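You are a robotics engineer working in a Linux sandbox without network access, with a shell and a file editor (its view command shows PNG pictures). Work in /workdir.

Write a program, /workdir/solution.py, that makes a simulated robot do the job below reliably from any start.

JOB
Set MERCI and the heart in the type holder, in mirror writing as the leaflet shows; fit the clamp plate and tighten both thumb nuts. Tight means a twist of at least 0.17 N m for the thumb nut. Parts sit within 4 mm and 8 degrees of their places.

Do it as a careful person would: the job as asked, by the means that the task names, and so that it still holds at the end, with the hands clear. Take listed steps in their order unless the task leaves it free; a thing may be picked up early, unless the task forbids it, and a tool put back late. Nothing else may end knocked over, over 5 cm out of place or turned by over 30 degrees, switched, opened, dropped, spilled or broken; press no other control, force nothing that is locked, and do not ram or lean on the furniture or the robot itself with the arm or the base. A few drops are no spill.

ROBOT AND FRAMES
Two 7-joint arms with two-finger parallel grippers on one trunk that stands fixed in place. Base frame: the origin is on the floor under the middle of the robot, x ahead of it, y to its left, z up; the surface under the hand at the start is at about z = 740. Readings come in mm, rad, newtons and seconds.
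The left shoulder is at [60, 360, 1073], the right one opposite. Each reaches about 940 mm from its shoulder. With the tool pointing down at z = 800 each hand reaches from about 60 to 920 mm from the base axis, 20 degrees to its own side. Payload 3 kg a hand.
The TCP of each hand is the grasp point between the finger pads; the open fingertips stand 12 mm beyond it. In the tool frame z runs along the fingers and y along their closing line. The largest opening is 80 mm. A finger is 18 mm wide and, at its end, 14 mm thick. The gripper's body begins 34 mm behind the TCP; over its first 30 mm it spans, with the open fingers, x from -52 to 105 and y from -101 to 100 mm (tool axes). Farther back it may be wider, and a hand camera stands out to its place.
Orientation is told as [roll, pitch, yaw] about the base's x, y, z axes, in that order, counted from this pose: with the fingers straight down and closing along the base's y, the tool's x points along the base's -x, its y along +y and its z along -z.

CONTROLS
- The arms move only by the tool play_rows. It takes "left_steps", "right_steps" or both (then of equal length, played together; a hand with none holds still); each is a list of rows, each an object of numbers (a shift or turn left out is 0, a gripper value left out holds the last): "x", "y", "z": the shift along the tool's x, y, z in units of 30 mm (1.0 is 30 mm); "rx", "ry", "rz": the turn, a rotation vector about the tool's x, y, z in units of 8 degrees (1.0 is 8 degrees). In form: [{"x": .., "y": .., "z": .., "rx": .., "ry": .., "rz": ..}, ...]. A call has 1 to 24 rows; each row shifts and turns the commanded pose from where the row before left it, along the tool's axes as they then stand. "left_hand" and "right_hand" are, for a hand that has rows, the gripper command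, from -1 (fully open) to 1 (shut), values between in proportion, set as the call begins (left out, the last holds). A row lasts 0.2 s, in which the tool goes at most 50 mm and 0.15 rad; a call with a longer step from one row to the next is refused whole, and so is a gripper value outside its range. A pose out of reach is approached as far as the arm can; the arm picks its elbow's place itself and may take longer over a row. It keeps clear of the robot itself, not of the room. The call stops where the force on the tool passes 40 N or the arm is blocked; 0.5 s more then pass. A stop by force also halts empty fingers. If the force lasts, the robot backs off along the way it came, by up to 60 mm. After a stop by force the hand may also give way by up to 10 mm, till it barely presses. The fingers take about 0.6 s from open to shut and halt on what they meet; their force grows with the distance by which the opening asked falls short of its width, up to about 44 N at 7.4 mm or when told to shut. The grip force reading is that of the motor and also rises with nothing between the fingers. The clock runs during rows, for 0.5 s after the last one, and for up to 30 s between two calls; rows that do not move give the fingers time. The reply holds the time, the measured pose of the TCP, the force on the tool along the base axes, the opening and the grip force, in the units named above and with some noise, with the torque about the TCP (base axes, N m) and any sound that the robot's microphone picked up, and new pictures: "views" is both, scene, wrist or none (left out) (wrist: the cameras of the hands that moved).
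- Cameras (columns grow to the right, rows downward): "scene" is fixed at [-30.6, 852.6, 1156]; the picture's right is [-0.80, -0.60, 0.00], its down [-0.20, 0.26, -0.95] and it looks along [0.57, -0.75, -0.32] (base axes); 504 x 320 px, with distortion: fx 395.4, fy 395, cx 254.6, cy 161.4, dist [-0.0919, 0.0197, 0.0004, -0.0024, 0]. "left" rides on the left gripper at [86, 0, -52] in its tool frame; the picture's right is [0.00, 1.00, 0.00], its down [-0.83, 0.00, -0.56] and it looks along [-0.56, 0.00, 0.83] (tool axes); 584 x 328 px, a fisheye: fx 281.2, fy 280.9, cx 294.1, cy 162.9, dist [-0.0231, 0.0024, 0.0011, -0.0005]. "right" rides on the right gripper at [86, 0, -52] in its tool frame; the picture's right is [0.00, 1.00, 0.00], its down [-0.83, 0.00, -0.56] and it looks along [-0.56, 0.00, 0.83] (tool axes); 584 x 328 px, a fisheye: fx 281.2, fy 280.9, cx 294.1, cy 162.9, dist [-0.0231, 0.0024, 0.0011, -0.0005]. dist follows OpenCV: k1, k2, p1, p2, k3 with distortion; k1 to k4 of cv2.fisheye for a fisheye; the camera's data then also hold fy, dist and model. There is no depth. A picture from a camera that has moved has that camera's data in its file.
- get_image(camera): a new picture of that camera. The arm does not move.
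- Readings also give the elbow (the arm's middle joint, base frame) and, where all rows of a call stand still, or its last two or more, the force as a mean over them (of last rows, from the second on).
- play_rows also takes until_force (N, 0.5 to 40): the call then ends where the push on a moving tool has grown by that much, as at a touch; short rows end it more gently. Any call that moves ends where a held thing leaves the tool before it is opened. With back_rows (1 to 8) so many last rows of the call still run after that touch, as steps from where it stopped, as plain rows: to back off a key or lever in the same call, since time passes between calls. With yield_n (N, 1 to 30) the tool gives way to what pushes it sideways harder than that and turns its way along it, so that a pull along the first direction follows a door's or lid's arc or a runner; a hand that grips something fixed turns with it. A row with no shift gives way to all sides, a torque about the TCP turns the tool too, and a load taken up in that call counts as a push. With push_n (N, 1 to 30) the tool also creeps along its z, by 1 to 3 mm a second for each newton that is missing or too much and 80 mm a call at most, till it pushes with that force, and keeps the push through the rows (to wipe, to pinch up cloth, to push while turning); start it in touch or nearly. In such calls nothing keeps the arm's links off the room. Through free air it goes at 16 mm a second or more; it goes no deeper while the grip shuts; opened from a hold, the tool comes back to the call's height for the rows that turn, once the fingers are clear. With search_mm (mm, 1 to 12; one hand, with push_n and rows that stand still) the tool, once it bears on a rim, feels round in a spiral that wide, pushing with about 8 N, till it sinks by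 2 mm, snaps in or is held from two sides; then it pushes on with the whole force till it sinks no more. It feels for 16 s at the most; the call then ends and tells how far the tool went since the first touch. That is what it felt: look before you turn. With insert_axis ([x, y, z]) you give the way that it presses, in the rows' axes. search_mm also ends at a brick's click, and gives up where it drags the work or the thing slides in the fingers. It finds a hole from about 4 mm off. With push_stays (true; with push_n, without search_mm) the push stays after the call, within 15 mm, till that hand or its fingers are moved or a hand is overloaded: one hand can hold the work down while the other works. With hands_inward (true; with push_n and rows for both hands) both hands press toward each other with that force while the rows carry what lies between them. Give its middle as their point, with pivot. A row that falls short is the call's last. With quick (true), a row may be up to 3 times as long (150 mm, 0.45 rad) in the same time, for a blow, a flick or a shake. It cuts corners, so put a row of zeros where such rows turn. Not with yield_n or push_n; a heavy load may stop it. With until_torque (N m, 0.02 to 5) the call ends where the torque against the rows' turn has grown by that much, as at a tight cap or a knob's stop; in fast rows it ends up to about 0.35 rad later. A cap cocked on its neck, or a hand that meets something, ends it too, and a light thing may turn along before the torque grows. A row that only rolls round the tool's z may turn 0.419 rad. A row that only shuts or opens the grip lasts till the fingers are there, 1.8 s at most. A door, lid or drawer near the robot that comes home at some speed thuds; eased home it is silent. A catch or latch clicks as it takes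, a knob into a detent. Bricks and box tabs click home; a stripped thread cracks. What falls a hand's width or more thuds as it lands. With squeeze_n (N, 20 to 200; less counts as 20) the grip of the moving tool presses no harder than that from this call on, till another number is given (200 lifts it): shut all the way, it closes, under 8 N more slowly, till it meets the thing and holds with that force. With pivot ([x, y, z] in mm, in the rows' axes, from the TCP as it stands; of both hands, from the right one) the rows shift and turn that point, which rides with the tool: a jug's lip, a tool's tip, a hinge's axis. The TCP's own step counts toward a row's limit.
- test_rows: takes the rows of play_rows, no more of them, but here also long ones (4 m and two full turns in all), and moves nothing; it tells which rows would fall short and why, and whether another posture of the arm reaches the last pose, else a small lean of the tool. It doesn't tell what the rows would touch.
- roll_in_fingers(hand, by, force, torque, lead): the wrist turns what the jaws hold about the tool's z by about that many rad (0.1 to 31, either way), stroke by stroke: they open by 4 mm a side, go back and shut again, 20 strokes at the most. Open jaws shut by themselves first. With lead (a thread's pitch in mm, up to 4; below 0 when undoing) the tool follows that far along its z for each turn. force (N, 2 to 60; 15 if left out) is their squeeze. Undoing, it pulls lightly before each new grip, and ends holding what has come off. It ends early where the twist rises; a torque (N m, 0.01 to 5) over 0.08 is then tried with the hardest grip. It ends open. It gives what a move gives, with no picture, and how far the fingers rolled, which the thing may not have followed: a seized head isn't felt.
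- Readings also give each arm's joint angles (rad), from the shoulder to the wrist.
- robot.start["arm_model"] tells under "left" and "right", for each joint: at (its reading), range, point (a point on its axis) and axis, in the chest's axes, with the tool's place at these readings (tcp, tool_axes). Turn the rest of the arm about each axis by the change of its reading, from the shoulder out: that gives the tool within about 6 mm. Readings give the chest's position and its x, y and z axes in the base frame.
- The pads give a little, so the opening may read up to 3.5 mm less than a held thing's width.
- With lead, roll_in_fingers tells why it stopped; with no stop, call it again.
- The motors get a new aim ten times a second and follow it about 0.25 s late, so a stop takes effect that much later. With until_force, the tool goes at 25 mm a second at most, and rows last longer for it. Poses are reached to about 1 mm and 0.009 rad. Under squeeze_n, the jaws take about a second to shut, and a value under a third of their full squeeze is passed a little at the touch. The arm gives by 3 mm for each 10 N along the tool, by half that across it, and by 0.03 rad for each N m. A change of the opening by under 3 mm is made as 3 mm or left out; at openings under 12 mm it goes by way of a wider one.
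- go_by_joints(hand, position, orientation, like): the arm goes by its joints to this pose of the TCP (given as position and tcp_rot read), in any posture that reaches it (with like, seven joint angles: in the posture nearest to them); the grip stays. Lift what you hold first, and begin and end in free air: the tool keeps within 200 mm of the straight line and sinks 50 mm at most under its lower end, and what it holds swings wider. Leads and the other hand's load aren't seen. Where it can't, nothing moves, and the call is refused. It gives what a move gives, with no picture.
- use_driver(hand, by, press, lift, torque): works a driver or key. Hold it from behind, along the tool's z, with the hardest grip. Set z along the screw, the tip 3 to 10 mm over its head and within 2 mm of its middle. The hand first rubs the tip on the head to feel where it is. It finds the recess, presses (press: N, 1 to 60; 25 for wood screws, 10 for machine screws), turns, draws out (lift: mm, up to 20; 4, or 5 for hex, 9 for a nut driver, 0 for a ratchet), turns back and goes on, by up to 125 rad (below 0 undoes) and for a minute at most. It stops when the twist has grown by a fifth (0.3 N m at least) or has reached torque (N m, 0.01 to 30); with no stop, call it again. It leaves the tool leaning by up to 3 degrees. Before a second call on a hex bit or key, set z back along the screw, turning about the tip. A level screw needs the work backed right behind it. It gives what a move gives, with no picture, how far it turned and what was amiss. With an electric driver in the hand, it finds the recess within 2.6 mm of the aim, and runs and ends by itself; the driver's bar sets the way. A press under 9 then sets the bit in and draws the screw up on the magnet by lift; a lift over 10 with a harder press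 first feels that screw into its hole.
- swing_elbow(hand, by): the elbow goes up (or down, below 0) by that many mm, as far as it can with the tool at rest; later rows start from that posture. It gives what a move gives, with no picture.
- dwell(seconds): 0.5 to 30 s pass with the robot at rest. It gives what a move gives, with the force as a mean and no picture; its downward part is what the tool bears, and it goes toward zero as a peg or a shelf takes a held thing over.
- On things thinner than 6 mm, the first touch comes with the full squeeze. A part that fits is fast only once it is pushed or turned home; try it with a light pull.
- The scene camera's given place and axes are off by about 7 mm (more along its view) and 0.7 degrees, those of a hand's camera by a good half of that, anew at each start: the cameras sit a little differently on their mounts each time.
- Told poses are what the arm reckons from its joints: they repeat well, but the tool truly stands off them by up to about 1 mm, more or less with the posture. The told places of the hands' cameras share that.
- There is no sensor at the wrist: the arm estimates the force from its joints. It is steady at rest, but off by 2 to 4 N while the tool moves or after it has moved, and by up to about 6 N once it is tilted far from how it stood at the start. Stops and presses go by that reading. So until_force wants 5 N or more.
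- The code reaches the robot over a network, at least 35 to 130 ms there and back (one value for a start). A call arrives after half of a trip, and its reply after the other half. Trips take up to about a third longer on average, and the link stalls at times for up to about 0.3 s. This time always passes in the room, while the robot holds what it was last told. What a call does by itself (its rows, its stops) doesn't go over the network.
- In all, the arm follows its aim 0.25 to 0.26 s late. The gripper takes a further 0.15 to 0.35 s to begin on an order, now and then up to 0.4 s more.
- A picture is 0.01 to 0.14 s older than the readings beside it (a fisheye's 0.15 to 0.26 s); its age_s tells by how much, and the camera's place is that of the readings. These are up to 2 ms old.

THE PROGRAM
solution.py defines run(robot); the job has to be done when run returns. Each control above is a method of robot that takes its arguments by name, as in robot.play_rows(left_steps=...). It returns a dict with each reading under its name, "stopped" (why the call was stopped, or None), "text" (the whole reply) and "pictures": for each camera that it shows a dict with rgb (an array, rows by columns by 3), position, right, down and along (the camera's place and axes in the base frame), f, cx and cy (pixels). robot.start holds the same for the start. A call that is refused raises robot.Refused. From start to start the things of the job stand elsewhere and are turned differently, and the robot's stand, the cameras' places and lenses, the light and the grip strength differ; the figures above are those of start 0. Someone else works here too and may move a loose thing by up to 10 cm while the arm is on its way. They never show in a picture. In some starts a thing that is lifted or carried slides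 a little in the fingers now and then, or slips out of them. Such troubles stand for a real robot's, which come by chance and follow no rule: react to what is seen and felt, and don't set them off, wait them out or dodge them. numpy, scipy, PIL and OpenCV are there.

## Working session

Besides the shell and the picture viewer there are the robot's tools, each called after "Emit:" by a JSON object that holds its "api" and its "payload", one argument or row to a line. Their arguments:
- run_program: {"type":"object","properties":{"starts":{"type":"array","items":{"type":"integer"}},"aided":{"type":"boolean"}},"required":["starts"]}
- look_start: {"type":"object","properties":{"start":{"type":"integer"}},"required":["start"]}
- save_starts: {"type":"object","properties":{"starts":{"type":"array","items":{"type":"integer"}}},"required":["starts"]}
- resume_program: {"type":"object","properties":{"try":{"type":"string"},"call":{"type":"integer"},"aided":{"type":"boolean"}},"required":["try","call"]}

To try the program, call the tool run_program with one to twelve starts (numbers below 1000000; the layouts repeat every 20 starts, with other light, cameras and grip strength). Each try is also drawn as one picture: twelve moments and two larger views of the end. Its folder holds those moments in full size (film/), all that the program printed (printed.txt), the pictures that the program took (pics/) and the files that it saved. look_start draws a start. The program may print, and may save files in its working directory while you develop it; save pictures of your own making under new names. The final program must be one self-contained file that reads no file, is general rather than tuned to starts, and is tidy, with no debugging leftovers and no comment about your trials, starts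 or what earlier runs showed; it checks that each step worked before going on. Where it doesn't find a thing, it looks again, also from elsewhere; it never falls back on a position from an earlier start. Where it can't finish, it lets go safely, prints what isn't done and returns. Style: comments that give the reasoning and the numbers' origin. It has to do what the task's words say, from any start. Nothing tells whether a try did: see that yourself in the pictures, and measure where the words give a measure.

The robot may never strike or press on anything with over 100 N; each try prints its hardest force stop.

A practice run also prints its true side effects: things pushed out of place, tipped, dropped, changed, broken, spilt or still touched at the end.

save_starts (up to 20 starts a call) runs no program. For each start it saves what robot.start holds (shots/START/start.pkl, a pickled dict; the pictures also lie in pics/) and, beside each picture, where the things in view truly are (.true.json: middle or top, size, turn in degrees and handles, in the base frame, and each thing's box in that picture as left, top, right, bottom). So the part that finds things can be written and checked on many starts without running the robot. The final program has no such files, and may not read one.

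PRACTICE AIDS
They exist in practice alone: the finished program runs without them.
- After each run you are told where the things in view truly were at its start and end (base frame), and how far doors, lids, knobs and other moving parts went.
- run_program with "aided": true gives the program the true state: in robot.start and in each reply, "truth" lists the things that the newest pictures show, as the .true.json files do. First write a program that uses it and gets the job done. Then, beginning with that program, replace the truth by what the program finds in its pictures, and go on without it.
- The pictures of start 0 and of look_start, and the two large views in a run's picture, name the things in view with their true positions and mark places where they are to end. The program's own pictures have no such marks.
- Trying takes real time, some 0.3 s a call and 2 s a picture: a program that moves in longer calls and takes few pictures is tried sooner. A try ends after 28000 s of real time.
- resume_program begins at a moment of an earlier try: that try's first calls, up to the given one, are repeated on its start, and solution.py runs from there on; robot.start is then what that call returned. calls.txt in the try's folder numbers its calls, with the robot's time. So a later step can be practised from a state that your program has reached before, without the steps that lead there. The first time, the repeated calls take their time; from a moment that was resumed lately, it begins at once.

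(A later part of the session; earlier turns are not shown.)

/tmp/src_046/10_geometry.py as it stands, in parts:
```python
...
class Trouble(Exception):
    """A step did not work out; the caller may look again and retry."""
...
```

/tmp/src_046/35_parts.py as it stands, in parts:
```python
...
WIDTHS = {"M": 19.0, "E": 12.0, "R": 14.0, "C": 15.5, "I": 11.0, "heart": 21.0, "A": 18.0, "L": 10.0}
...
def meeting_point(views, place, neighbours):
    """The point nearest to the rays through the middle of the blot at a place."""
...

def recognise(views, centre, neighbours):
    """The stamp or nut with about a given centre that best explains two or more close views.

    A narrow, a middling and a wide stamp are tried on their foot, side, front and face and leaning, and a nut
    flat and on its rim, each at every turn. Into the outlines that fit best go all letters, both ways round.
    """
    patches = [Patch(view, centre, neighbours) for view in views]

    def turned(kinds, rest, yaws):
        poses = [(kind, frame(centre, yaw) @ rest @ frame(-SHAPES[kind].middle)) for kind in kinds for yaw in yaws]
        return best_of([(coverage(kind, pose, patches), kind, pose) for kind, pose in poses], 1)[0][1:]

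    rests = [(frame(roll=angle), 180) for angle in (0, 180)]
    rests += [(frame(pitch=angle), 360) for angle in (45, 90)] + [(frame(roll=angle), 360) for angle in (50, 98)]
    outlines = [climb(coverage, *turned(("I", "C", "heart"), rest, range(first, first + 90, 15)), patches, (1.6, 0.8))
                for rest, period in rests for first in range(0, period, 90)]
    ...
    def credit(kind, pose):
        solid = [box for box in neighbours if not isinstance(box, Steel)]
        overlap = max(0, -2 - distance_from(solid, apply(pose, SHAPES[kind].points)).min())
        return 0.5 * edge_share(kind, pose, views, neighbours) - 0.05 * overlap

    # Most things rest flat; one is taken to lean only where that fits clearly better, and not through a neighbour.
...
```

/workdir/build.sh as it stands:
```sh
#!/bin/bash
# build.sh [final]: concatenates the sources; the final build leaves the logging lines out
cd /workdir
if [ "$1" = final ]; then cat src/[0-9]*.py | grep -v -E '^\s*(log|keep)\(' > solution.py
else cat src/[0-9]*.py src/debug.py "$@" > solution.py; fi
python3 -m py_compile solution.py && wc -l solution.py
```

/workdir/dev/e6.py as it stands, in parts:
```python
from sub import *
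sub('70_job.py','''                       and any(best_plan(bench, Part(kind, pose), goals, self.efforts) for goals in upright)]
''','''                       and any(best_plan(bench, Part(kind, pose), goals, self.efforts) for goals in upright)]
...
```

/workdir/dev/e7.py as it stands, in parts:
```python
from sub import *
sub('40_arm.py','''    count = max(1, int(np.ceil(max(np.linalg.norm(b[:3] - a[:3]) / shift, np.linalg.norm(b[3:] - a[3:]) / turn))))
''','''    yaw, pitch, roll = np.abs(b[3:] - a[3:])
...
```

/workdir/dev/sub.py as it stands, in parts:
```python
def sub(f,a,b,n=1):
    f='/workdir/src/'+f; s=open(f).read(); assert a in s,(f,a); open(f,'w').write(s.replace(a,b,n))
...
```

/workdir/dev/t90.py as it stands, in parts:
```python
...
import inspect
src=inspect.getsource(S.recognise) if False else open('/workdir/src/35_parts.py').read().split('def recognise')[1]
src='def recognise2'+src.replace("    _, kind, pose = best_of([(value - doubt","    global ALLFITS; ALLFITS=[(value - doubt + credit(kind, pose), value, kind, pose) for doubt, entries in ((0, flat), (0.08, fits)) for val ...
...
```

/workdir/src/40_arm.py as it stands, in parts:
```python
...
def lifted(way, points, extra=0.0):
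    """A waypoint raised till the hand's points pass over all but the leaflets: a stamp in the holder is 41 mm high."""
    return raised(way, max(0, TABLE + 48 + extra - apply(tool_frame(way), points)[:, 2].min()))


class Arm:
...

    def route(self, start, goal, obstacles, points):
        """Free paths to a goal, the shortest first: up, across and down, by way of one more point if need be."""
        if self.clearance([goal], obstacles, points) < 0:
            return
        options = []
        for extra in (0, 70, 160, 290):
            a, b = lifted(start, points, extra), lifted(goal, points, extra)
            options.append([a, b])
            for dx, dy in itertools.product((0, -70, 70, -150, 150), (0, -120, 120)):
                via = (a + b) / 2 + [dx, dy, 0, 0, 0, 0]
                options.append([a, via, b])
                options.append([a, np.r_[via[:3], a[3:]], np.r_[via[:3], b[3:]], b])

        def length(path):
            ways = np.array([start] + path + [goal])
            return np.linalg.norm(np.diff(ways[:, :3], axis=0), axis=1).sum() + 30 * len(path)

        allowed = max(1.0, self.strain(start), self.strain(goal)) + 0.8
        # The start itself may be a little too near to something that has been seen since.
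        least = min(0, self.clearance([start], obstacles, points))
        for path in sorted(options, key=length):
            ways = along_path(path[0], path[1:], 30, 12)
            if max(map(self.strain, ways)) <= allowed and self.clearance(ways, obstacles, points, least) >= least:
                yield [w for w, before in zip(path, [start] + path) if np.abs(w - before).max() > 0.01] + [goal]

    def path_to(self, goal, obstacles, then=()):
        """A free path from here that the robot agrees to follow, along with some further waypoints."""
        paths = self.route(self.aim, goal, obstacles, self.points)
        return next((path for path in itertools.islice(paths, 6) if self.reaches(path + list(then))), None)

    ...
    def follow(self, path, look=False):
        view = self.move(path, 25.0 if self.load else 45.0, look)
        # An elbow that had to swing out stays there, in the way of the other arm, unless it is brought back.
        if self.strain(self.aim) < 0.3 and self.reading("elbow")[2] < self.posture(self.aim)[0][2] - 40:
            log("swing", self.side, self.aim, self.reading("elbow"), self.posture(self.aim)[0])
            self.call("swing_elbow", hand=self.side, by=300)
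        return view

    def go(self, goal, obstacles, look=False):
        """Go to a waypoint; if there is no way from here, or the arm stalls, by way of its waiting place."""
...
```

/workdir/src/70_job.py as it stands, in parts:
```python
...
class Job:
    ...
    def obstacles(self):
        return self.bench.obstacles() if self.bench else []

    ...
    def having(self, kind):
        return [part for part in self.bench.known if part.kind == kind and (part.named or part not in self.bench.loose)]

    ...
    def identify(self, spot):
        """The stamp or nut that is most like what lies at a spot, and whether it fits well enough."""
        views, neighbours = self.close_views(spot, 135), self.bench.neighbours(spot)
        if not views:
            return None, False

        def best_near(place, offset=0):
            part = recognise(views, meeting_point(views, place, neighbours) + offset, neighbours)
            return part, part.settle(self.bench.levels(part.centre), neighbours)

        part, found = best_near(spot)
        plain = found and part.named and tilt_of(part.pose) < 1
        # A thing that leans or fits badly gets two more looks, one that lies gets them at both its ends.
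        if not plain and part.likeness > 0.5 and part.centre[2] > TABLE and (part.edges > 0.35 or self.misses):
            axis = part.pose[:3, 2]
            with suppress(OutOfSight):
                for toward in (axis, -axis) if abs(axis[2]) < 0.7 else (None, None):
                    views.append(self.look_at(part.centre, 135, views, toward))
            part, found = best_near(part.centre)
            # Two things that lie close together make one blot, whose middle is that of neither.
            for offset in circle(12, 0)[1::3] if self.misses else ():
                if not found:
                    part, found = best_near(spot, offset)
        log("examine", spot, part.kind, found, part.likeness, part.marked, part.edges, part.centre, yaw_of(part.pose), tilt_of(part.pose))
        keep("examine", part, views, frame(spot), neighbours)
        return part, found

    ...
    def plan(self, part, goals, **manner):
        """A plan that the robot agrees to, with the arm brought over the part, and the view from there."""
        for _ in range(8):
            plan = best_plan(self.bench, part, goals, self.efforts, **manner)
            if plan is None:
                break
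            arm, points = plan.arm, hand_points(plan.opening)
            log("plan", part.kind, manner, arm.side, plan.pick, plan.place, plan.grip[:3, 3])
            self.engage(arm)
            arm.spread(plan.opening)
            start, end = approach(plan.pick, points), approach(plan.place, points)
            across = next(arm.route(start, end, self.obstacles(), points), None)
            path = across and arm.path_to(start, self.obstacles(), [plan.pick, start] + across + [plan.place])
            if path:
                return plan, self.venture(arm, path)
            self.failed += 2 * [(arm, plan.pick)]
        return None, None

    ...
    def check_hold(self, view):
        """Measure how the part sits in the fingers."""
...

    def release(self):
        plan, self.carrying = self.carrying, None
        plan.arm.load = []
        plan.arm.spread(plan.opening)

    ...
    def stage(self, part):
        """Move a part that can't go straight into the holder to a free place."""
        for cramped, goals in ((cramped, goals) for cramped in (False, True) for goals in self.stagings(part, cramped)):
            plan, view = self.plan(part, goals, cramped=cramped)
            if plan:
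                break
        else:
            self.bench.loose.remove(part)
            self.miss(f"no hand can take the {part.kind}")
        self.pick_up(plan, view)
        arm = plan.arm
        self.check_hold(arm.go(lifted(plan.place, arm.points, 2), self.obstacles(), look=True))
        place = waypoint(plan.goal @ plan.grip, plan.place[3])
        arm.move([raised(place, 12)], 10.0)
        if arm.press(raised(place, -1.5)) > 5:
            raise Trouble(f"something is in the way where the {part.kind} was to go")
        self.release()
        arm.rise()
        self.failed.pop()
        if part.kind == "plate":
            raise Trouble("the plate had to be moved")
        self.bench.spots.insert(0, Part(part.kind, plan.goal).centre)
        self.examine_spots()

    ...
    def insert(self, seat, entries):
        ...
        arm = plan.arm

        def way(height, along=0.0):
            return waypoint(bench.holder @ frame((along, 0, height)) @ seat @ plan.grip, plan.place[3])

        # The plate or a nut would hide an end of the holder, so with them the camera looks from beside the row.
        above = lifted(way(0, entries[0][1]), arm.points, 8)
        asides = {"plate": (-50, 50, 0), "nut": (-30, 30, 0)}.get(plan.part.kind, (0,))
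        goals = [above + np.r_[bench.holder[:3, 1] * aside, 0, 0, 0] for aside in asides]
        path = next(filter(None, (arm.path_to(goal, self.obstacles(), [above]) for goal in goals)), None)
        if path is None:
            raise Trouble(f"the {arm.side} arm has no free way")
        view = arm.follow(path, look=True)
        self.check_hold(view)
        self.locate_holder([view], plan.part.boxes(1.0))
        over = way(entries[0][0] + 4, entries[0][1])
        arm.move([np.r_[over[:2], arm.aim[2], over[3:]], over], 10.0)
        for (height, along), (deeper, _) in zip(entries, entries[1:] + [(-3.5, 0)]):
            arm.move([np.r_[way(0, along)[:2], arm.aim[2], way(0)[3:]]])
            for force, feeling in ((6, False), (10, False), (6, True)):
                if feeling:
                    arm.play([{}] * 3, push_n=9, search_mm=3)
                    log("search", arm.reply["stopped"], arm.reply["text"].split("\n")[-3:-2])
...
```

```bash
cd /workdir/dev && python3 - <<'E'
from sub import *
sub('40_arm.py','''    def route(self, start, goal, obstacles, points):
        """Free paths to a goal, the shortest first: up, across and down, by way of one more point if need be."""
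''','''    def route(self, start, goal, obstacles, points, loaded):
        """Free paths to a goal, the shortest first: up, across and down, by way of one more point if need be.

        A load is carried low, so that it takes no harm and stays on the table should it fall.
        """
''')
sub('40_arm.py','for extra in (0, 70, 160, 290):','for extra in (0, 70) if loaded else (0, 70, 160, 290):')
sub('40_arm.py','paths = self.route(self.aim, goal, obstacles, self.points)','paths = self.route(self.aim, goal, obstacles, self.points, bool(self.load))')
sub('70_job.py','arm.route(start, end, self.obstacles(), points), None)','arm.route(start, end, self.obstacles(), points, loaded=True), None)')
sub('70_job.py','''    def release(self):
''','''    def carry(self, goals, then=()):
        """Take the part in the hand to the first of some waypoints that has a free way, and look at it there."""
        arm = self.carrying.arm
        path = next(filter(None, (arm.path_to(goal, self.obstacles(), then) for goal in goals)), None)
        if path is None:
            raise Trouble(f"the {arm.side} arm has no free way")
        view = arm.follow(path, look=True)
        self.check_hold(view)
        return view

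    def release(self):
''')
sub('70_job.py','''        self.check_hold(arm.go(lifted(plan.place, arm.points, 2), self.obstacles(), look=True))
''','''        self.carry([lifted(plan.place, arm.points, 2)])
''')
sub('70_job.py','''        goals = [above + np.r_[bench.holder[:3, 1] * aside, 0, 0, 0] for aside in asides]
        path = next(filter(None, (arm.path_to(goal, self.obstacles(), [above]) for goal in goals)), None)
        if path is None:
            raise Trouble(f"the {arm.side} arm has no free way")
        view = arm.follow(path, look=True)
        self.check_hold(view)
''','''        view = self.carry([above + np.r_[bench.holder[:3, 1] * aside, 0, 0, 0] for aside in asides], [above])
''')
sub('35_parts.py','''def recognise(views, centre, neighbours):
    """The stamp or nut with about a given centre that best explains two or more close views.
''','''def recognise(views, centre, neighbours, elsewhere):
    """The stamp or nut with about a given centre that best explains two or more close views.
''')
sub('35_parts.py','''both ways round.
    """
''','''both ways round.
    A kind that is known to be elsewhere has to fit far better than the others.
    """
''')
sub('35_parts.py','''neighbours) - 0.05 * overlap
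''','''neighbours) - 0.05 * overlap - 0.2 * (kind in elsewhere)
''')
sub('70_job.py','''            return None, False

        def best_near(place, offset=0):
            part = recognise(views, meeting_point(views, place, neighbours) + offset, neighbours)
''','''            return None, False
        elsewhere = [kind for kind in WIDTHS if self.having(kind)]

        def best_near(place, offset=0):
            part = recognise(views, meeting_point(views, place, neighbours) + offset, neighbours, elsewhere)
''')
E
cd .. && ./build.sh final && python3 dev/lint.py; grep -n "recognise(" dev/*.py | head -20
```

```text
2209 solution.py
unused: ['run']
undefined: set()
dev/bench_rec.py:29:        c=S.meeting_point(V,k['ref'][:3,3],nb); p=S.recognise(V,c,nb); f=p.settle([740,746],nb)
dev/edit11.py:33:sub(P,'''def recognise(views, place, neighbours):
dev/edit11.py:34:    """The stamp or nut near a place that''','''def recognise(views, centre, neighbours):
dev/edit12.py:3:between(J,'''        part = recognise(views, spot, neighbours)
dev/edit12.py:6:            part = recognise(views, meeting_point(views, place, neighbours) + offset, neighbours)
dev/edit7.py:26:between('35_parts.py','def recognise(',None,'''def hole_radius(pose, view):
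dev/edit7.py:50:def recognise(views, place, neighbours):
dev/edit8.py:84:        part = recognise(views, spot, neighbours)
dev/edit8.py:92:            part = recognise(views, part.centre, neighbours)
dev/t12.py:11:        p=S.recognise(vs,np.r_[c[:2]+rng.normal(0,3,2),750],[])
dev/t42.py:10:    p=S.recognise(k['V'],spot,nb); f=p.settle(B.levels(p.centre),nb)
dev/t50.py:15:    p=S.recognise(V,spot,nb); B=S.Bench.__new__(S.Bench); B.holder=holder
dev/t57.py:2:src=open('/workdir/src/35_parts.py').read(); f=src[src.index('def recognise('):]
dev/t57.py:3:f=f[:f.index('    # Most things rest flat')].replace('def recognise(','def cands(')+'''    solid=[b for b in neighbours if not isinstance(b,Steel)]
dev/t60.py:11:            t0=time.time(); p=S.recognise(VV,c+off,nb); f=p.settle([740,746],nb)
```

```bash
cd /workdir && ./build.sh && rm -rf /tmp/src_048 && cp -r src /tmp/src_048
```

```text
2364 solution.py
```

Emit:
{"api": "run_program", "payload": {
  "starts": [106,127,108,109,110,111,112],
  "aided": true
}}

```text
start 106: the program ran to its end; ended at 1918 s after 792 calls; force stops 0; side effects: none; picture: runs/049_start106/film.png
truly, at the start (base frame, mm): type holder middle [412.0, -98.0, 757.0], turned -107.0 degrees; heart stamp middle [409.0, 118.0, 760.0], turned -112.0 degrees; letter i stamp middle [299.0, 159.0, 754.0], turned 60.0 degrees; letter c stamp middle [334.0, 89.0, 754.0], turned 18.0 degrees; letter r stamp middle [491.0, 227.0, 760.0], turned 101.0 degrees; letter e stamp middle [583.0, -11.0, 754.0], turned 120.0 degrees; letter m stamp middle [554.0, 299.0, 754.0], turned 119.0 degrees; clamp plate middle [513.0, -375.0, 756.0], turned -67.0 degrees; thumb nut middle [355.0, -280.0, 746.0], turned 128.0 degrees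; thumb nut middle [562.0, -240.0, 746.0], turned 1.0 degrees; leaflet middle [740.0, -148.0, 873.0], turned -83.0 degrees; letter a stamp middle [424.0, 161.0, 760.0], turned -90.0 degrees; type board middle [455.0, 135.0, 743.0], turned -90.0 degrees; letter l stamp middle [486.0, 109.0, 760.0], turned -90.0 degrees; small flower middle [367.0, 443.0, 758.0], turned -56.0 degrees; small flower middle [434.0, 477.0, 758.0], turned -22.0 degrees
truly, at the end (base frame, mm): type holder middle [410.0, -111.0, 757.0], turned -107.0 degrees; heart stamp middle [373.0, -62.0, 766.0], turned -107.0 degrees; letter i stamp middle [368.0, -78.0, 766.0], turned 73.0 degrees; letter c stamp middle [364.0, -91.0, 766.0], turned -107.0 degrees; letter r stamp middle [360.0, -105.0, 766.0], turned -107.0 degrees; letter e stamp middle [356.0, -117.0, 766.0], turned -107.0 degrees; letter m stamp middle [351.0, -132.0, 766.0], turned -107.0 degrees; clamp plate middle [362.0, -97.0, 762.0], turned -107.0 degrees; thumb nut middle [382.0, -31.0, 770.0], turned 112.0 degrees; thumb nut middle [342.0, -161.0, 770.0], turned -109.0 degrees; small bead middle [428.0, -683.0, 754.0], turned -90.0 degrees; small bead middle [428.0, -629.0, 754.0], turned -90.0 degrees; end knob middle [428.0, -737.0, 755.0], turned -90.0 degrees; small bead middle [482.0, -683.0, 754.0], turned -90.0 degrees; new bead middle [428.0, -791.0, 757.0], turned -90.0 degrees; cracked bead middle [482.0, -737.0, 757.0], turned -90.0 degrees
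Trying to set the stamp M: the left arm was injected drop.
Trying to set the stamp E: the right arm was injected drop.
Trying to set the stamp E: the E did not go in.
Done: the type is set and clamped.

start 127: the program ran to its end; ended at 4580 s after 2147 calls; force stops 0; side effects: none; picture: runs/049_start127/film.png
truly, at the start (base frame, mm): type holder middle [316.0, -73.0, 757.0], turned -86.0 degrees; heart stamp middle [517.0, 184.0, 754.0], turned 6.0 degrees; letter i stamp middle [441.0, 305.0, 745.0], turned 141.0 degrees; letter c stamp middle [465.0, 55.0, 754.0], turned 103.0 degrees; letter r stamp middle [481.0, -115.0, 754.0], turned 81.0 degrees; letter e stamp middle [276.0, 131.0, 760.0], turned -140.0 degrees; letter m stamp middle [492.0, 123.0, 754.0], turned -63.0 degrees; clamp plate middle [372.0, -304.0, 756.0], turned -69.0 degrees; thumb nut middle [524.0, -258.0, 746.0], turned -52.0 degrees; thumb nut middle [286.0, -348.0, 750.0], turned 100.0 degrees; leaflet middle [686.0, -111.0, 873.0], turned -94.0 degrees; clamp rest middle [344.0, -315.0, 747.0], turned -69.0 degrees; twine reel middle [810.0, 300.0, 770.0], turned -20.0 degrees; letter l stamp middle [365.0, 189.0, 760.0], turned -101.0 degrees; type board middle [340.0, 221.0, 743.0], turned -101.0 degrees; letter a stamp middle [314.0, 252.0, 760.0], turned -101.0 degrees
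truly, at the end (base frame, mm): type holder middle [316.0, -73.0, 757.0], turned -86.0 degrees; heart stamp middle [263.0, -41.0, 766.0], turned -86.0 degrees; letter i stamp middle [265.0, -58.0, 766.0], turned -86.0 degrees; letter c stamp middle [266.0, -72.0, 766.0], turned -86.0 degrees; letter r stamp middle [267.0, -86.0, 766.0], turned -86.0 degrees; letter e stamp middle [268.0, -100.0, 766.0], turned -86.0 degrees; letter m stamp middle [269.0, -115.0, 766.0], turned -86.0 degrees; thumb nut middle [524.0, -258.0, 746.0], turned -52.0 degrees; thumb nut middle [286.0, -348.0, 750.0], turned 100.0 degrees; small flower middle [317.0, 625.0, 758.0], turned -90.0 degrees; end knob middle [378.0, -687.0, 755.0], turned -90.0 degrees; small bead middle [378.0, -633.0, 754.0], turned -90.0 degrees; new bead middle [378.0, -741.0, 757.0], turned -90.0 degrees; small flower middle [384.0, 592.0, 758.0], turned -39.0 degrees; cracked bead middle [432.0, -687.0, 757.0], turned -90.0 degrees; small bead middle [378.0, -579.0, 754.0], turned -90.0 degrees
Trying to set the stamp M: the fingers met something on their way to the M.
Trying to set the stamp E: the right arm was stopped in row 10 (right hand): the held thing left the tool; the commanded pose is now the measured one.
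Trying to set the stamp E: not all stamps and nuts were found.
Trying to set the stamp E: the E has slid in the fingers.
Trying to set the stamp E: the E has slid in the fingers.
Trying to set the stamp E: not all stamps and nuts were found.
Trying to set the stamp E: not all stamps and nuts were found.
Trying to set the stamp E: not all stamps and nuts were found.
Trying to set the stamp E: not all stamps and nuts were found.
Trying to set the stamp E: not all stamps and nuts were found.
Trying to set the stamp E: the E could not be brought into a good grip.
Trying to set the stamp E: the left arm was injected drop.
Trying to set the stamp R: the right arm was stopped in row 4 (right hand): the held thing left the tool; the commanded pose is now the measured one.
Trying to set the stamp R: the left arm was injected drop.
Trying to fit the clamp plate: the right arm was stopped in row 21 (right hand): the held thing left the tool; the commanded pose is now the measured one.
Trying to fit the clamp plate: the clamp plate was not found.
Trying to fit the clamp plate: the clamp plate was not found.
Trying to fit the clamp plate: the clamp plate was not found.
Trying to fit the clamp plate: the clamp plate was not found.
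Trying to fit the clamp plate: the clamp plate was not found.
Trying to fit the clamp plate: the clamp plate was not found.
Trying to fit the clamp plate: the clamp plate was not found.
Not done: fit the clamp plate; put thumb nut 1 on its stud; put thumb nut 2 on its stud; tighten thumb nut 1; tighten thumb nut 2.

start 108: the program ran to its end; ended at 1626 s after 659 calls; force stops 0; side effects: none; picture: runs/049_start108/film.png
truly, at the start (base frame, mm): type holder middle [486.0, -122.0, 757.0], turned 78.0 degrees; heart stamp middle [407.0, 131.0, 754.0], turned -68.0 degrees; letter i stamp middle [461.0, 128.0, 754.0], turned 86.0 degrees; letter c stamp middle [659.0, 61.0, 754.0], turned -33.0 degrees; letter r stamp middle [632.0, -44.0, 754.0], turned -152.0 degrees; letter e stamp middle [430.0, 181.0, 754.0], turned -5.0 degrees; letter m stamp middle [664.0, 122.0, 754.0], turned -103.0 degrees; clamp plate middle [650.0, -347.0, 756.0], turned -87.0 degrees; thumb nut middle [505.0, -297.0, 746.0], turned 173.0 degrees; thumb nut middle [572.0, -419.0, 751.0], turned 106.0 degrees; clamp rest middle [620.0, -348.0, 747.0], turned -87.0 degrees; letter a stamp middle [524.0, 161.0, 760.0], turned -90.0 degrees; letter l stamp middle [586.0, 109.0, 760.0], turned -90.0 degrees; type board middle [555.0, 135.0, 743.0], turned -90.0 degrees; small flower middle [468.0, 443.0, 758.0], turned -56.0 degrees; leaflet middle [847.0, -67.0, 873.0], turned -102.0 degrees
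truly, at the end (base frame, mm): type holder middle [489.0, -116.0, 757.0], turned 78.0 degrees; heart stamp middle [531.0, -161.0, 766.0], turned 78.0 degrees; letter i stamp middle [534.0, -145.0, 766.0], turned 78.0 degrees; letter c stamp middle [537.0, -132.0, 766.0], turned 78.0 degrees; letter r stamp middle [540.0, -118.0, 766.0], turned 78.0 degrees; letter e stamp middle [543.0, -105.0, 766.0], turned 78.0 degrees; letter m stamp middle [546.0, -89.0, 766.0], turned 78.0 degrees; clamp plate middle [538.0, -126.0, 762.0], turned -102.0 degrees; thumb nut middle [524.0, -193.0, 770.0], turned 152.0 degrees; thumb nut middle [553.0, -60.0, 770.0], turned -4.0 degrees; small bead middle [528.0, -683.0, 754.0], turned -90.0 degrees; small bead middle [528.0, -629.0, 754.0], turned -90.0 degrees; end knob middle [528.0, -737.0, 755.0], turned -90.0 degrees; new bead middle [528.0, -791.0, 757.0], turned -90.0 degrees; bead peg board middle [555.0, -710.0, 747.0], turned -90.0 degrees; small peg board middle [500.0, 510.0, 750.0], turned -90.0 degrees
Trying to set the stamp R: the right arm was injected drop.
Trying to set the stamp R: the left arm was injected drop.
Done: the type is set and clamped.

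start 109: the program ran to its end; ended at 1857 s after 753 calls; force stops 0; side effects: none; picture: runs/049_start109/film.png
truly, at the start (base frame, mm): type holder middle [485.0, 63.0, 757.0], turned -176.0 degrees; heart stamp middle [614.0, 191.0, 754.0], turned -3.0 degrees; letter i stamp middle [375.0, 267.0, 754.0], turned 3.0 degrees; letter c stamp middle [532.0, 284.0, 760.0], turned -146.0 degrees; letter r stamp middle [380.0, 396.0, 754.0], turned -149.0 degrees; letter e stamp middle [455.0, 415.0, 760.0], turned -77.0 degrees; letter m stamp middle [597.0, 413.0, 754.0], turned -75.0 degrees; clamp plate middle [525.0, -137.0, 756.0], turned -93.0 degrees; thumb nut middle [405.0, -282.0, 746.0], turned -103.0 degrees; thumb nut middle [623.0, -168.0, 746.0], turned -172.0 degrees; letter a stamp middle [467.0, 366.0, 760.0], turned -88.0 degrees; letter l stamp middle [530.0, 316.0, 760.0], turned -88.0 degrees; type board middle [498.0, 341.0, 743.0], turned -88.0 degrees; leaflet middle [774.0, 147.0, 873.0], turned -94.0 degrees; clamp rest middle [495.0, -136.0, 747.0], turned -93.0 degrees; small flower middle [418.0, 643.0, 758.0], turned -56.0 degrees
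truly, at the end (base frame, mm): type holder middle [485.0, 61.0, 757.0], turned -176.0 degrees; heart stamp middle [517.0, 114.0, 766.0], turned -176.0 degrees; letter i stamp middle [501.0, 113.0, 766.0], turned 3.0 degrees; letter c stamp middle [488.0, 112.0, 766.0], turned -177.0 degrees; letter r stamp middle [473.0, 111.0, 766.0], turned -177.0 degrees; letter e stamp middle [460.0, 110.0, 766.0], turned -177.0 degrees; letter m stamp middle [444.0, 109.0, 766.0], turned -177.0 degrees; clamp plate middle [482.0, 111.0, 762.0], turned -177.0 degrees; thumb nut middle [549.0, 116.0, 770.0], turned -115.0 degrees; thumb nut middle [414.0, 107.0, 770.0], turned 61.0 degrees; small flower middle [418.0, 643.0, 758.0], turned -56.0 degrees; small flower middle [418.0, 709.0, 758.0], turned -73.0 degrees; keychain bar middle [515.0, -720.0, 814.0], turned -90.0 degrees; small flower middle [417.0, 775.0, 758.0], turned -90.0 degrees; small flower middle [484.0, 676.0, 758.0], turned -22.0 degrees; small peg board middle [450.0, 710.0, 750.0], turned -90.0 degrees
Trying to set the stamp E: the left arm was injected drop.
Trying to set the stamp E: the left arm was injected drop.
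Done: the type is set and clamped.

start 110: the program ran to its end; ended at 2134 s after 887 calls; force stops 0; side effects: none; picture: runs/049_start110/film.png
truly, at the start (base frame, mm): type holder middle [424.0, 84.0, 757.0], turned -162.0 degrees; heart stamp middle [565.0, 393.0, 754.0], turned 73.0 degrees; letter i stamp middle [395.0, 211.0, 754.0], turned -43.0 degrees; letter c stamp middle [518.0, 220.0, 754.0], turned -30.0 degrees; letter r stamp middle [301.0, 355.0, 754.0], turned 80.0 degrees; letter e stamp middle [494.0, 306.0, 754.0], turned 79.0 degrees; letter m stamp middle [283.0, 258.0, 754.0], turned 48.0 degrees; clamp plate middle [412.0, -131.0, 756.0], turned -94.0 degrees; thumb nut middle [511.0, -81.0, 746.0], turned -180.0 degrees; thumb nut middle [252.0, -229.0, 746.0], turned -43.0 degrees; letter a stamp middle [374.0, 361.0, 760.0], turned -90.0 degrees; leaflet middle [716.0, 91.0, 873.0], turned -110.0 degrees; letter l stamp middle [436.0, 309.0, 760.0], turned -90.0 degrees; type board middle [405.0, 335.0, 743.0], turned -90.0 degrees; small flower middle [318.0, 643.0, 758.0], turned -56.0 degrees; small flower middle [384.0, 677.0, 758.0], turned -22.0 degrees
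truly, at the end (base frame, mm): type holder middle [422.0, 84.0, 757.0], turned -162.0 degrees; heart stamp middle [441.0, 142.0, 766.0], turned -162.0 degrees; letter i stamp middle [425.0, 137.0, 766.0], turned 18.0 degrees; letter c stamp middle [413.0, 133.0, 766.0], turned -162.0 degrees; letter r stamp middle [399.0, 129.0, 766.0], turned -162.0 degrees; letter e stamp middle [386.0, 125.0, 766.0], turned -162.0 degrees; letter m stamp middle [371.0, 120.0, 766.0], turned -162.0 degrees; clamp plate middle [407.0, 131.0, 762.0], turned -163.0 degrees; thumb nut middle [342.0, 111.0, 770.0], turned 91.0 degrees; thumb nut middle [472.0, 152.0, 770.0], turned -59.0 degrees; keychain bar middle [415.0, -720.0, 814.0], turned -90.0 degrees; small flower middle [318.0, 643.0, 758.0], turned -56.0 degrees; small flower middle [384.0, 677.0, 758.0], turned -22.0 degrees; new bead middle [378.0, -591.0, 757.0], turned -90.0 degrees; small peg board middle [350.0, 710.0, 750.0], turned -90.0 degrees; large bead middle [432.0, -591.0, 757.0], turned -90.0 degrees
Trying to set the stamp E: the left arm was injected drop.
Trying to set the stamp E: the left arm was injected drop.
Trying to set the stamp E: not all stamps and nuts were found.
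Trying to set the stamp E: not all stamps and nuts were found.
Done: the type is set and clamped.

start 111: the program ran to its end; ended at 1630 s after 674 calls; force stops 0; side effects: none; picture: runs/049_start111/film.png
truly, at the start (base frame, mm): type holder middle [559.0, 84.0, 757.0], turned 12.0 degrees; heart stamp middle [387.0, 122.0, 754.0], turned -39.0 degrees; letter i stamp middle [360.0, -11.0, 754.0], turned -54.0 degrees; letter c stamp middle [584.0, 335.0, 754.0], turned 89.0 degrees; letter r stamp middle [386.0, 320.0, 754.0], turned 37.0 degrees; letter e stamp middle [467.0, 281.0, 760.0], turned 172.0 degrees; letter m stamp middle [641.0, 408.0, 754.0], turned 166.0 degrees; clamp plate middle [593.0, -164.0, 756.0], turned -86.0 degrees; thumb nut middle [412.0, -42.0, 746.0], turned 142.0 degrees; thumb nut middle [552.0, -266.0, 750.0], turned 90.0 degrees; letter a stamp middle [455.0, 331.0, 760.0], turned -87.0 degrees; letter l stamp middle [520.0, 282.0, 760.0], turned -87.0 degrees; type board middle [488.0, 306.0, 743.0], turned -87.0 degrees; clamp rest middle [563.0, -167.0, 747.0], turned -86.0 degrees; small flower middle [418.0, 643.0, 758.0], turned -56.0 degrees; small flower middle [484.0, 676.0, 758.0], turned -22.0 degrees
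truly, at the end (base frame, mm): type holder middle [565.0, 82.0, 757.0], turned 11.0 degrees; heart stamp middle [539.0, 26.0, 766.0], turned 11.0 degrees; letter i stamp middle [555.0, 29.0, 766.0], turned 11.0 degrees; letter c stamp middle [568.0, 32.0, 766.0], turned 11.0 degrees; letter r stamp middle [583.0, 35.0, 766.0], turned 11.0 degrees; letter e stamp middle [596.0, 37.0, 766.0], turned 11.0 degrees; letter m stamp middle [611.0, 40.0, 766.0], turned 11.0 degrees; clamp plate middle [575.0, 33.0, 762.0], turned -169.0 degrees; thumb nut middle [507.0, 20.0, 770.0], turned 118.0 degrees; thumb nut middle [641.0, 46.0, 770.0], turned 51.0 degrees; keychain bar middle [515.0, -720.0, 814.0], turned -90.0 degrees; small peg board middle [450.0, 710.0, 750.0], turned -90.0 degrees; new bead middle [478.0, -591.0, 757.0], turned -90.0 degrees; end knob middle [478.0, -537.0, 755.0], turned -90.0 degrees; large bead middle [532.0, -591.0, 757.0], turned -90.0 degrees; cracked bead middle [532.0, -537.0, 757.0], turned -90.0 degrees
Trying to set the stamp E: the left arm was injected drop.
Trying to set the stamp R: the left arm was injected drop.
Done: the type is set and clamped.

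start 112: the program ran to its end; ended at 2023 s after 893 calls; force stops 0; side effects: none; picture: runs/049_start112/film.png
truly, at the start (base frame, mm): type holder middle [332.0, 72.0, 757.0], turned 93.0 degrees; heart stamp middle [390.0, 432.0, 754.0], turned -30.0 degrees; letter i stamp middle [298.0, 268.0, 754.0], turned -37.0 degrees; letter c stamp middle [555.0, 238.0, 754.0], turned -112.0 degrees; letter r stamp middle [453.0, 41.0, 754.0], turned -9.0 degrees; letter e stamp middle [384.0, 479.0, 754.0], turned -156.0 degrees; letter m stamp middle [247.0, -72.0, 754.0], turned 126.0 degrees; clamp plate middle [433.0, -133.0, 756.0], turned -85.0 degrees; thumb nut middle [271.0, -213.0, 746.0], turned -9.0 degrees; thumb nut middle [521.0, -243.0, 746.0], turned 161.0 degrees; leaflet middle [685.0, -67.0, 873.0], turned -96.0 degrees; letter l stamp middle [436.0, 259.0, 760.0], turned -90.0 degrees; type board middle [405.0, 285.0, 743.0], turned -90.0 degrees; letter a stamp middle [374.0, 311.0, 760.0], turned -90.0 degrees; twine reel middle [810.0, 400.0, 770.0], turned -20.0 degrees; twine reel middle [820.0, -370.0, 770.0], turned 20.0 degrees
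truly, at the end (base frame, mm): type holder middle [334.0, 74.0, 757.0], turned 93.0 degrees; heart stamp middle [387.0, 41.0, 766.0], turned 93.0 degrees; letter i stamp middle [385.0, 57.0, 766.0], turned -87.0 degrees; letter c stamp middle [385.0, 70.0, 766.0], turned 93.0 degrees; letter r stamp middle [384.0, 85.0, 766.0], turned 93.0 degrees; letter e stamp middle [383.0, 98.0, 766.0], turned 93.0 degrees; letter m stamp middle [382.0, 114.0, 766.0], turned 93.0 degrees; clamp plate middle [384.0, 76.0, 762.0], turned -87.0 degrees; thumb nut middle [381.0, 144.0, 770.0], turned -142.0 degrees; thumb nut middle [389.0, 9.0, 770.0], turned -167.0 degrees; keychain bar middle [415.0, -770.0, 814.0], turned -90.0 degrees; new bead middle [378.0, -641.0, 757.0], turned -90.0 degrees; small flower middle [384.0, 627.0, 758.0], turned -22.0 degrees; small flower middle [318.0, 593.0, 758.0], turned -56.0 degrees; large bead middle [432.0, -641.0, 757.0], turned -90.0 degrees; end knob middle [378.0, -587.0, 755.0], turned -90.0 degrees
Trying to set the stamp E: the left arm was injected drop.
Trying to set the stamp R: the right arm was injected drop.
Trying to set the stamp R: the left arm was stopped in row 10 (left hand): the held thing left the tool; the commanded pose is now the measured one.
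Trying to set the stamp I: the right arm was stopped in row 4 (right hand): the held thing left the tool; the commanded pose is now the measured one.
Trying to set the stamp I: the fingers met something on their way to the I.
Done: the type is set and clamped.
```

```bash
cd /workdir && grep -v "in place\|neighbour\|unwind\|swing\|test:" runs/049_start127/log.txt | awk '/STEP fit the clamp/{f=1} f' | cut -c1-260 | head -50; echo ......; grep -v "in place\|neighbour\|unwind\|swing\|test:" runs/049_start127/log.txt | awk '/STEP set the stamp E/{f=1} /STEP set the stamp R/{f=0} f' | grep -v "False 0.00" | cut -c1-200 | head -100
```

```text
1745  3759 STEP fit the clamp plate
1745  3759 plan plate {'fine': True} right [371.5 -303.8 768.5 -68.9 10.0 0.0] [266.2 -77.1 774.0 94.6 10.0 0.0] [0.5 -0.0 14.5]
1751  3771 last look plate True 0.97 0.00 0.00 [-0.1 -0.2 -0.0 0.0 -0.0 -0.1]
1754  3777 grip 39.50 40.00 [0.4 -0.3 -0.5 0.1 0.1 0.1]
1756  3779 hold plate 0.86 [-0.2 -0.1 0.6 0.0 -0.4 0.1] 39.50
1758  3784    stopped: play_rows stopped in row 21 (right hand): the held thing left the tool; the commanded pose is now the measured one
1758  3784 miss stopped in row 21 (right hand): the held thing left the tool; the commanded pose is now the measured one [5.9 -7.9 -0.9 -5.9 0.4 -0.1] [216.4 -81.5 810.6 94.8 10.4 0.0] [32.0 3.3 25.9 164.0 -17.9 23.3 -13.7]
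1758  3784 PRINT Trying to fit the clamp plate: the right arm was stopped in row 21 (right hand): the held thing left the tool; the commanded pose is now the measured one.
1759  3785    SOUND heard: thud
1795  3835 find holder 0.77 0.82 [266.1 -77.1 740.0] -85.39
1799  3854 plate 0.38 [265.0 -77.0 754.0] [270.9 -74.3 781.7] 25.90
1803  3867 plate 0.24 [271.0 -77.0 781.0] [274.4 -65.4 780.6] 0.00
1807  3880 plate 0.37 [262.0 -80.0 740.0] [263.5 -72.6 780.0] 2.99
1822  3914 plate 0.24 [202.0 226.0 781.0] [186.0 240.6 760.9] 43.55
1822  3914 PRINT Trying to fit the clamp plate: the clamp plate was not found.
1857  3964 find holder 0.78 0.80 [266.2 -77.1 740.0] -85.34
1861  3983 plate 0.40 [265.0 -77.0 754.0] [269.5 -75.1 778.0] 38.19
1865  3996 plate 0.29 [268.0 -83.0 781.0] [277.8 -81.6 786.6] 27.89
1869  4008 plate 0.34 [262.0 -77.0 740.0] [271.7 -74.8 783.8] 0.00
1869  4008 PRINT Trying to fit the clamp plate: the clamp plate was not found.
1906  4064 find holder 0.80 0.83 [266.4 -76.9 740.0] -85.23
1910  4082 plate 0.34 [265.0 -77.0 754.0] [271.2 -73.9 782.1] 22.38
1914  4094 plate 0.33 [271.0 -74.0 781.0] [260.3 -77.3 774.1] 41.24
1918  4107 plate 0.33 [262.0 -77.0 740.0] [271.5 -74.8 783.6] 0.00
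1932  4140 plate 0.40 [202.0 46.0 781.0] [185.4 60.3 756.6] 39.64
1932  4140 PRINT Trying to fit the clamp plate: the clamp plate was not found.
1968  4194 find holder 0.77 0.80 [266.1 -77.2 740.0] -85.37
1972  4212 plate 0.34 [265.0 -77.0 754.0] [271.0 -74.2 781.7] 22.72
1976  4224 plate 0.32 [271.0 -77.0 781.0] [275.4 -67.2 783.3] 6.36
1980  4237 plate 0.38 [262.0 -80.0 740.0] [268.9 -73.2 776.5] 37.40
1986  4254 plate 0.30 [202.0 -236.0 781.0] [212.0 -227.5 770.9] 8.86
1986  4254 PRINT Trying to fit the clamp plate: the clamp plate was not found.
2022  4304 find holder 0.79 0.80 [266.3 -77.2 740.0] -85.23
2026  4322 plate 0.33 [265.0 -77.0 754.0] [271.3 -73.7 783.2] 18.32
2030  4334 plate 0.33 [268.0 -83.0 781.0] [256.6 -75.5 784.4] 10.16
2034  4348 plate 0.43 [262.0 -77.0 740.0] [242.0 -76.8 760.1] 89.80
2034  4348 PRINT Trying to fit the clamp plate: the clamp plate was not found.
2071  4403 find holder 0.75 0.84 [265.9 -76.9 740.0] -85.52
2075  4421 plate 0.34 [265.0 -77.0 754.0] [271.6 -73.9 782.9] 18.50
2079  4432 plate 0.24 [271.0 -74.0 781.0] [274.7 -64.7 781.3] 0.00
2083  4445 plate 0.38 [262.0 -80.0 740.0] [268.9 -73.4 776.4] 36.90
2087  4458 plate 0.44 [202.0 -323.0 781.0] [209.5 -319.9 762.4] 96.23
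2087  4458 PRINT Trying to fit the clamp plate: the clamp plate was not found.
2124  4511 find holder 0.77 0.80 [266.1 -77.1 740.0] -85.47
2128  4528 plate 0.33 [265.0 -77.0 754.0] [271.6 -73.9 782.6] 20.40
2132  4540 plate 0.31 [271.0 -77.0 781.0] [276.0 -66.3 779.8] 0.00
2136  4552 plate 0.34 [262.0 -77.0 740.0] [271.7 -74.8 783.5] 0.00
2142  4568 plate 0.30 [202.0 -233.0 781.0] [211.8 -233.1 770.5] 8.89
2142  4568 PRINT Trying to fit the clamp plate: the clamp plate was not found.
2147  4580 PRINT Not done: fit the clamp plate; put thumb nut 1 on its stud; put thumb nut 2 on its stud; tighten thumb nut 1; tighten thumb nut 2.
......
 168   322 STEP set the stamp E
 168   322 plan E {'fine': True} right [281.4 135.4 768.3 42.9 10.0 -0.0] [266.5 -84.7 774.2 94.4 10.0 0.0] [-6.5 0.0 22.2]
 174   336 last look E True 0.88 0.85 0.88 [0.6 0.0 0.0 0.0 -0.0 -1.6]
 177   340 grip 17.60 18.00 [0.5 -0.2 -0.1 0.1 -0.1 -0.1]
 179   343 hold E 0.97 [-0.4 -0.1 0.0 -0.0 -0.0 0.0] 17.60
 181   345    stopped: play_rows stopped in row 10 (right hand): the held thing left the tool; the commanded pose is now the measured one
 181   345 miss stopped in row 10 (right hand): the held thing left the tool; the commanded pose is now the measured one [0.3 0.2 -0.0 -0.2 -0.3 0.0] [266.5 -84.8 818.3 94.4 10.0 -0.0] [-13.2 9.7 62.0
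 181   345 PRINT Trying to set the stamp E: the right arm was stopped in row 10 (right hand): the held thing left the tool; the commanded pose is now the measured one.
 218   397 find holder 0.63 0.84 [265.7 -76.6 740.0] -85.76
 224   416 examine [217.0 -26.0 750.0] heart False 0.61 0.00 0.03 [191.0 -15.6 762.5] -179.40 98.05
 224   416 PRINT Trying to set the stamp E: not all stamps and nuts were found.
 263   473 find holder 0.71 0.81 [266.1 -76.3 740.0] -85.49
 273   499 examine [214.0 -32.0 750.0] E True 0.65 0.31 0.64 [216.6 -29.5 753.2] -14.32 86.01
 273   499 STEP set the stamp E
 273   499 plan E {'cramped': False} right [216.4 -29.2 759.7 -12.6 21.7 4.3] [358.0 19.8 758.5 0.0 24.0 -0.0] [0.0 -6.5 14.5]
 277   529 last look E True 0.84 0.00 0.51 [-0.2 -0.1 -1.0 -0.0 -0.0 -0.0]
 280   535 grip 28.60 29.00 [0.5 0.5 -0.8 0.1 0.3 0.2]
 282   537 hold E 0.31 [-0.1 0.5 -0.0 -0.0 -0.0 0.0] 28.60
 282   537 PRINT Trying to set the stamp E: the E has slid in the fingers.
 323   596 find holder 0.82 0.81 [266.2 -76.0 740.0] -85.44
 333   622 examine [214.0 -32.0 750.0] E True 0.64 0.34 0.57 [215.5 -28.7 753.3] -8.84 85.81
 333   622 STEP set the stamp E
 333   622 plan E {'cramped': False} left [215.1 -28.4 759.8 -8.5 0.4 4.2] [358.0 22.8 758.5 0.0 4.0 0.0] [0.0 -6.5 14.5]
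 345   672 last look E True 0.90 0.00 0.52 [-2.1 -0.2 -0.4 -0.4 5.7 -0.4]
 348   678 grip 28.60 29.00 [-0.3 0.1 -1.0 0.2 0.0 0.1]
 350   680 hold E 0.29 [1.4 0.3 0.0 -0.0 -0.0 -0.0] 28.60
 350   680 PRINT Trying to set the stamp E: the E has slid in the fingers.
 393   738 find holder 0.68 0.84 [265.3 -76.0 740.0] -85.58
 403   763 examine [217.0 -29.0 750.0] E False 0.63 0.24 0.35 [215.8 -28.5 764.8] 169.61 0.00
 407   789 examine [482.2 -114.5 753.8] R True 0.13 0.87 0.87 [481.1 -115.0 753.8] 80.24 0.00
 416   808 examine [286.5 -347.7 750.3] nut False 0.08 0.65 0.39 [283.4 -348.3 745.5] -72.64 0.00
 428   837 examine [525.2 -257.8 745.5] nut True 0.24 1.00 0.66 [524.8 -257.5 747.2] 43.66 8.71
 440   863 PRINT Trying to set the stamp E: not all stamps and nuts were found.
 475   912 find holder 0.76 0.80 [266.0 -76.2 740.0] -85.49
 500   961 examine [214.0 -29.0 750.0] heart False 0.40 0.57 0.19 [204.7 -31.8 761.2] -176.50 90.00
 504   990 examine [478.0 -113.0 750.0] R True 0.78 0.88 0.87 [481.1 -114.8 753.8] 81.76 0.00
 514  1017 examine [286.0 -347.0 750.0] nut True 0.82 0.98 0.89 [286.0 -347.7 750.1] -71.29 25.35
 519  1031 examine [523.0 -257.0 750.0] nut True 0.91 0.95 0.86 [524.3 -258.8 745.5] 42.16 0.00
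 555  1113 examine [286.0 -347.7 750.1] nut False 0.12 0.68 0.55 [282.8 -348.1 745.5] -20.43 180.00
 563  1131 PRINT Trying to set the stamp E: not all stamps and nuts were found.
 597  1178 find holder 0.80 0.80 [266.0 -76.3 740.0] -85.53
 628  1234 examine [217.0 -26.0 750.0] E False 0.65 0.07 0.38 [215.8 -29.5 759.8] 165.51 0.00
 638  1281 examine [430.0 -578.0 750.0] nut False 0.63 0.48 0.33 [433.2 -579.7 742.0] 53.20 90.00
 650  1334 examine [382.0 529.0 750.0] E False 0.69 0.04 0.36 [384.6 526.4 756.4] 120.34 90.00
 662  1379 examine [376.0 -689.0 750.0] E False 0.61 0.38 0.24 [378.9 -688.8 748.4] -47.54 59.57
 673  1429 examine [466.0 574.0 750.0] heart False 0.57 0.45 0.20 [487.0 585.3 770.2] 108.68 49.80
 680  1473 examine [433.0 -749.0 750.0] heart False 0.48 0.70 0.23 [434.9 -742.7 746.2] -80.32 46.62
 692  1499 examine [517.0 574.0 750.0] heart False 0.42 0.42 0.19 [514.1 586.1 758.4] 12.44 52.35
 734  1613 examine [524.3 -258.8 745.5] nut False 0.11 0.87 0.28 [524.2 -258.3 745.5] 19.64 0.00
 734  1613 PRINT Trying to set the stamp E: not all stamps and nuts were found.
 768  1662 find holder 0.69 0.84 [266.1 -76.1 740.0] -85.63
 799  1718 examine [217.0 -26.0 750.0] E False 0.60 0.00 0.39 [215.7 -28.7 759.8] -15.22 180.00
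 807  1758 examine [430.0 -578.0 750.0] nut False 0.47 0.52 0.33 [431.7 -580.3 744.1] 43.45 90.00
 820  1810 examine [382.0 532.0 750.0] E False 0.71 0.38 0.35 [384.4 526.1 757.4] 87.84 68.54
 830  1850 examine [376.0 -692.0 750.0] nut False 0.55 0.14 0.25 [380.9 -688.0 751.5] -162.98 180.00
 840  1893 examine [466.0 574.0 750.0] heart False 0.57 0.49 0.17 [479.9 590.1 770.6] 85.28 72.99
 849  1937 examine [433.0 -749.0 750.0] heart False 0.48 0.74 0.24 [434.4 -742.1 748.9] -77.84 45.03
 861  1963 examine [517.0 574.0 750.0] heart False 0.42 0.39 0.19 [514.0 586.6 758.3] 13.10 52.67
 893  2057 examine [286.0 -347.7 750.1] nut False 0.08 0.65 0.62 [284.3 -347.4 751.5] -55.44 180.00
 903  2076 examine [524.3 -258.8 745.5] nut False 0.12 0.86 0.07 [524.0 -258.4 745.5] 136.21 0.00
 903  2076 PRINT Trying to set the stamp E: not all stamps and nuts were found.
 937  2125 find holder 0.75 0.81 [266.0 -76.3 740.0] -85.52
 974  2194 examine [214.0 -29.0 750.0] heart False 0.52 0.45 0.23 [208.4 -24.4 763.9] 134.50 90.00
 989  2245 examine [430.0 -578.0 750.0] nut False 0.57 0.50 0.30 [432.6 -580.3 742.9] -42.81 90.00
1000  2289 examine [382.0 532.0 750.0] nut False 0.61 0.75 0.32 [382.9 530.3 752.9] -12.07 126.23
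1011  2329 examine [376.0 -689.0 750.0] nut False 0.55 0.23 0.30 [381.1 -689.4 745.5] 33.89 180.00
1021  2370 examine [469.0 574.0 750.0] heart False 0.54 0.00 0.34 [497.4 586.2 758.2] 133.00 66.95
1033  2417 examine [433.0 -749.0 750.0] heart False 0.52 0.61 0.23 [433.2 -743.4 747.8] -78.50 45.27
1040  2450 examine [517.0 574.0 750.0] E False 0.45 0.42 0.23 [519.5 579.1 756.1] 64.23 18.46
1072  2520 examine [286.0 -347.7 750.1] nut False 0.07 0.67 0.58 [284.5 -348.1 751.5] -47.17 180.00
1080  2541 PRINT Trying to set the stamp E: not all stamps and nuts were found.
1114  2588 find holder 0.80 0.81 [266.3 -76.3 740.0] -85.48
1145  2650 examine [214.0 -29.0 750.0] E True 0.65 0.32 0.70 [216.7 -29.7 753.0] 159.76 86.43
1145  2650 STEP set the stamp E
1145  2650 plan E {'cramped': False} right [216.5 -29.5 764.0 161.6 -26.4 -4.0] [358.4 22.6 763.0 150.0 -28.0 0.0] [0.0 11.0 14.5]
1148  2675 last look E True 0.63 0.32 0.61 [0.0 0.0 0.0 0.0 0.0 0.0]
1151  2681 grip 28.60 29.00 [-0.5 -0.2 0.5 0.2 0.1 -0.1]
1153  2683 hold E 0.44 [-0.1 -1.3 2.1 0.0 -0.0 -0.0] 28.60
1155  2686 hold E 0.56 [0.0 -0.2 0.0 0.0 -0.0 -0.0] 28.60
1168  2709 examine [358.0 22.0 752.0] E True 0.87 0.00 0.90 [357.3 18.5 751.1] -31.38 98.05
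1168  2709 plan E {'cramped': False} right [356.3 16.9 753.3 238.6 -2.0 0.0] [357.2 20.7 754.5 240.0 -10.0 -0.0] [0.0 2.5 15.2]
1171  2730 last look E True 0.90 0.00 0.89 [0.1 -0.2 -1.4 0.0 0.0 0.0]
1174  2736 grip 12.60 12.00 [0.1 0.4 0.1 -0.0 -0.2 -0.1]
1176  2738 hold R 0.48 [-1.1 0.6 0.0 -0.0 -0.0 0.0] 12.60
1178  2739 hold R 0.46 [-0.1 0.1 0.0 -0.0 -0.0 0.0] 12.60
1191  2765 examine [358.0 22.0 752.0] E True 0.86 0.00 0.89 [356.7 19.7 751.1] -29.32 98.05
1191  2765 plan E {'cramped': False} right [355.8 18.1 753.3 240.7 -2.0 0.0] [357.2 20.7 754.5 240.0 -10.0 -0.0] [0.0 2.5 15.2]
1193  2783 last look E True 0.91 0.00 0.90 [-0.2 -0.1 -0.5 -0.0 -0.8 0.1]
1196  2789 grip 12.60 12.00 [0.5 0.0 -0.0 0.0 0.1 0.1]
1198  2792 hold R 0.44 [-0.2 0.6 0.0 -0.0 -0.0 0.0] 12.60
1200  2793 hold R 0.48 [-0.1 0.0 0.0 -0.0 -0.0 0.0] 12.60
1213  2819 examine [358.0 22.0 752.0] E True 0.85 0.00 0.90 [356.5 19.9 751.1] -29.23 98.05
1213  2819 plan E {'cramped': False} right [355.6 18.3 753.3 240.8 -2.0 0.0] [357.2 20.7 754.5 240.0 -10.0 -0.0] [0.0 2.5 15.2]
1215  2837 last look E True 0.91 0.00 0.93 [-0.2 0.0 0.1 0.0 0.0 0.0]
1218  2843 grip 12.60 12.00 [0.5 0.0 0.3 -0.2 0.1 -0.0]
1220  2846 hold R 0.45 [0.1 0.5 0.0 -0.0 -0.0 0.0] 12.60
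1222  2847 hold R 0.46 [-0.1 0.1 0.0 -0.0 -0.0 0.0] 12.60
1236  2875 examine [358.0 22.0 752.0] E True 0.87 0.00 0.91 [356.7 21.1 751.1] -29.32 98.05
1236  2875 plan E {'cramped': False} right [355.8 19.5 753.3 240.7 -2.0 0.0] [357.2 20.7 754.5 240.0 -10.0 -0.0] [0.0 2.5 15.2]
1238  2893 last look E True 0.91 0.00 0.90 [-0.3 -0.1 -0.5 0.0 0.0 0.0]
```

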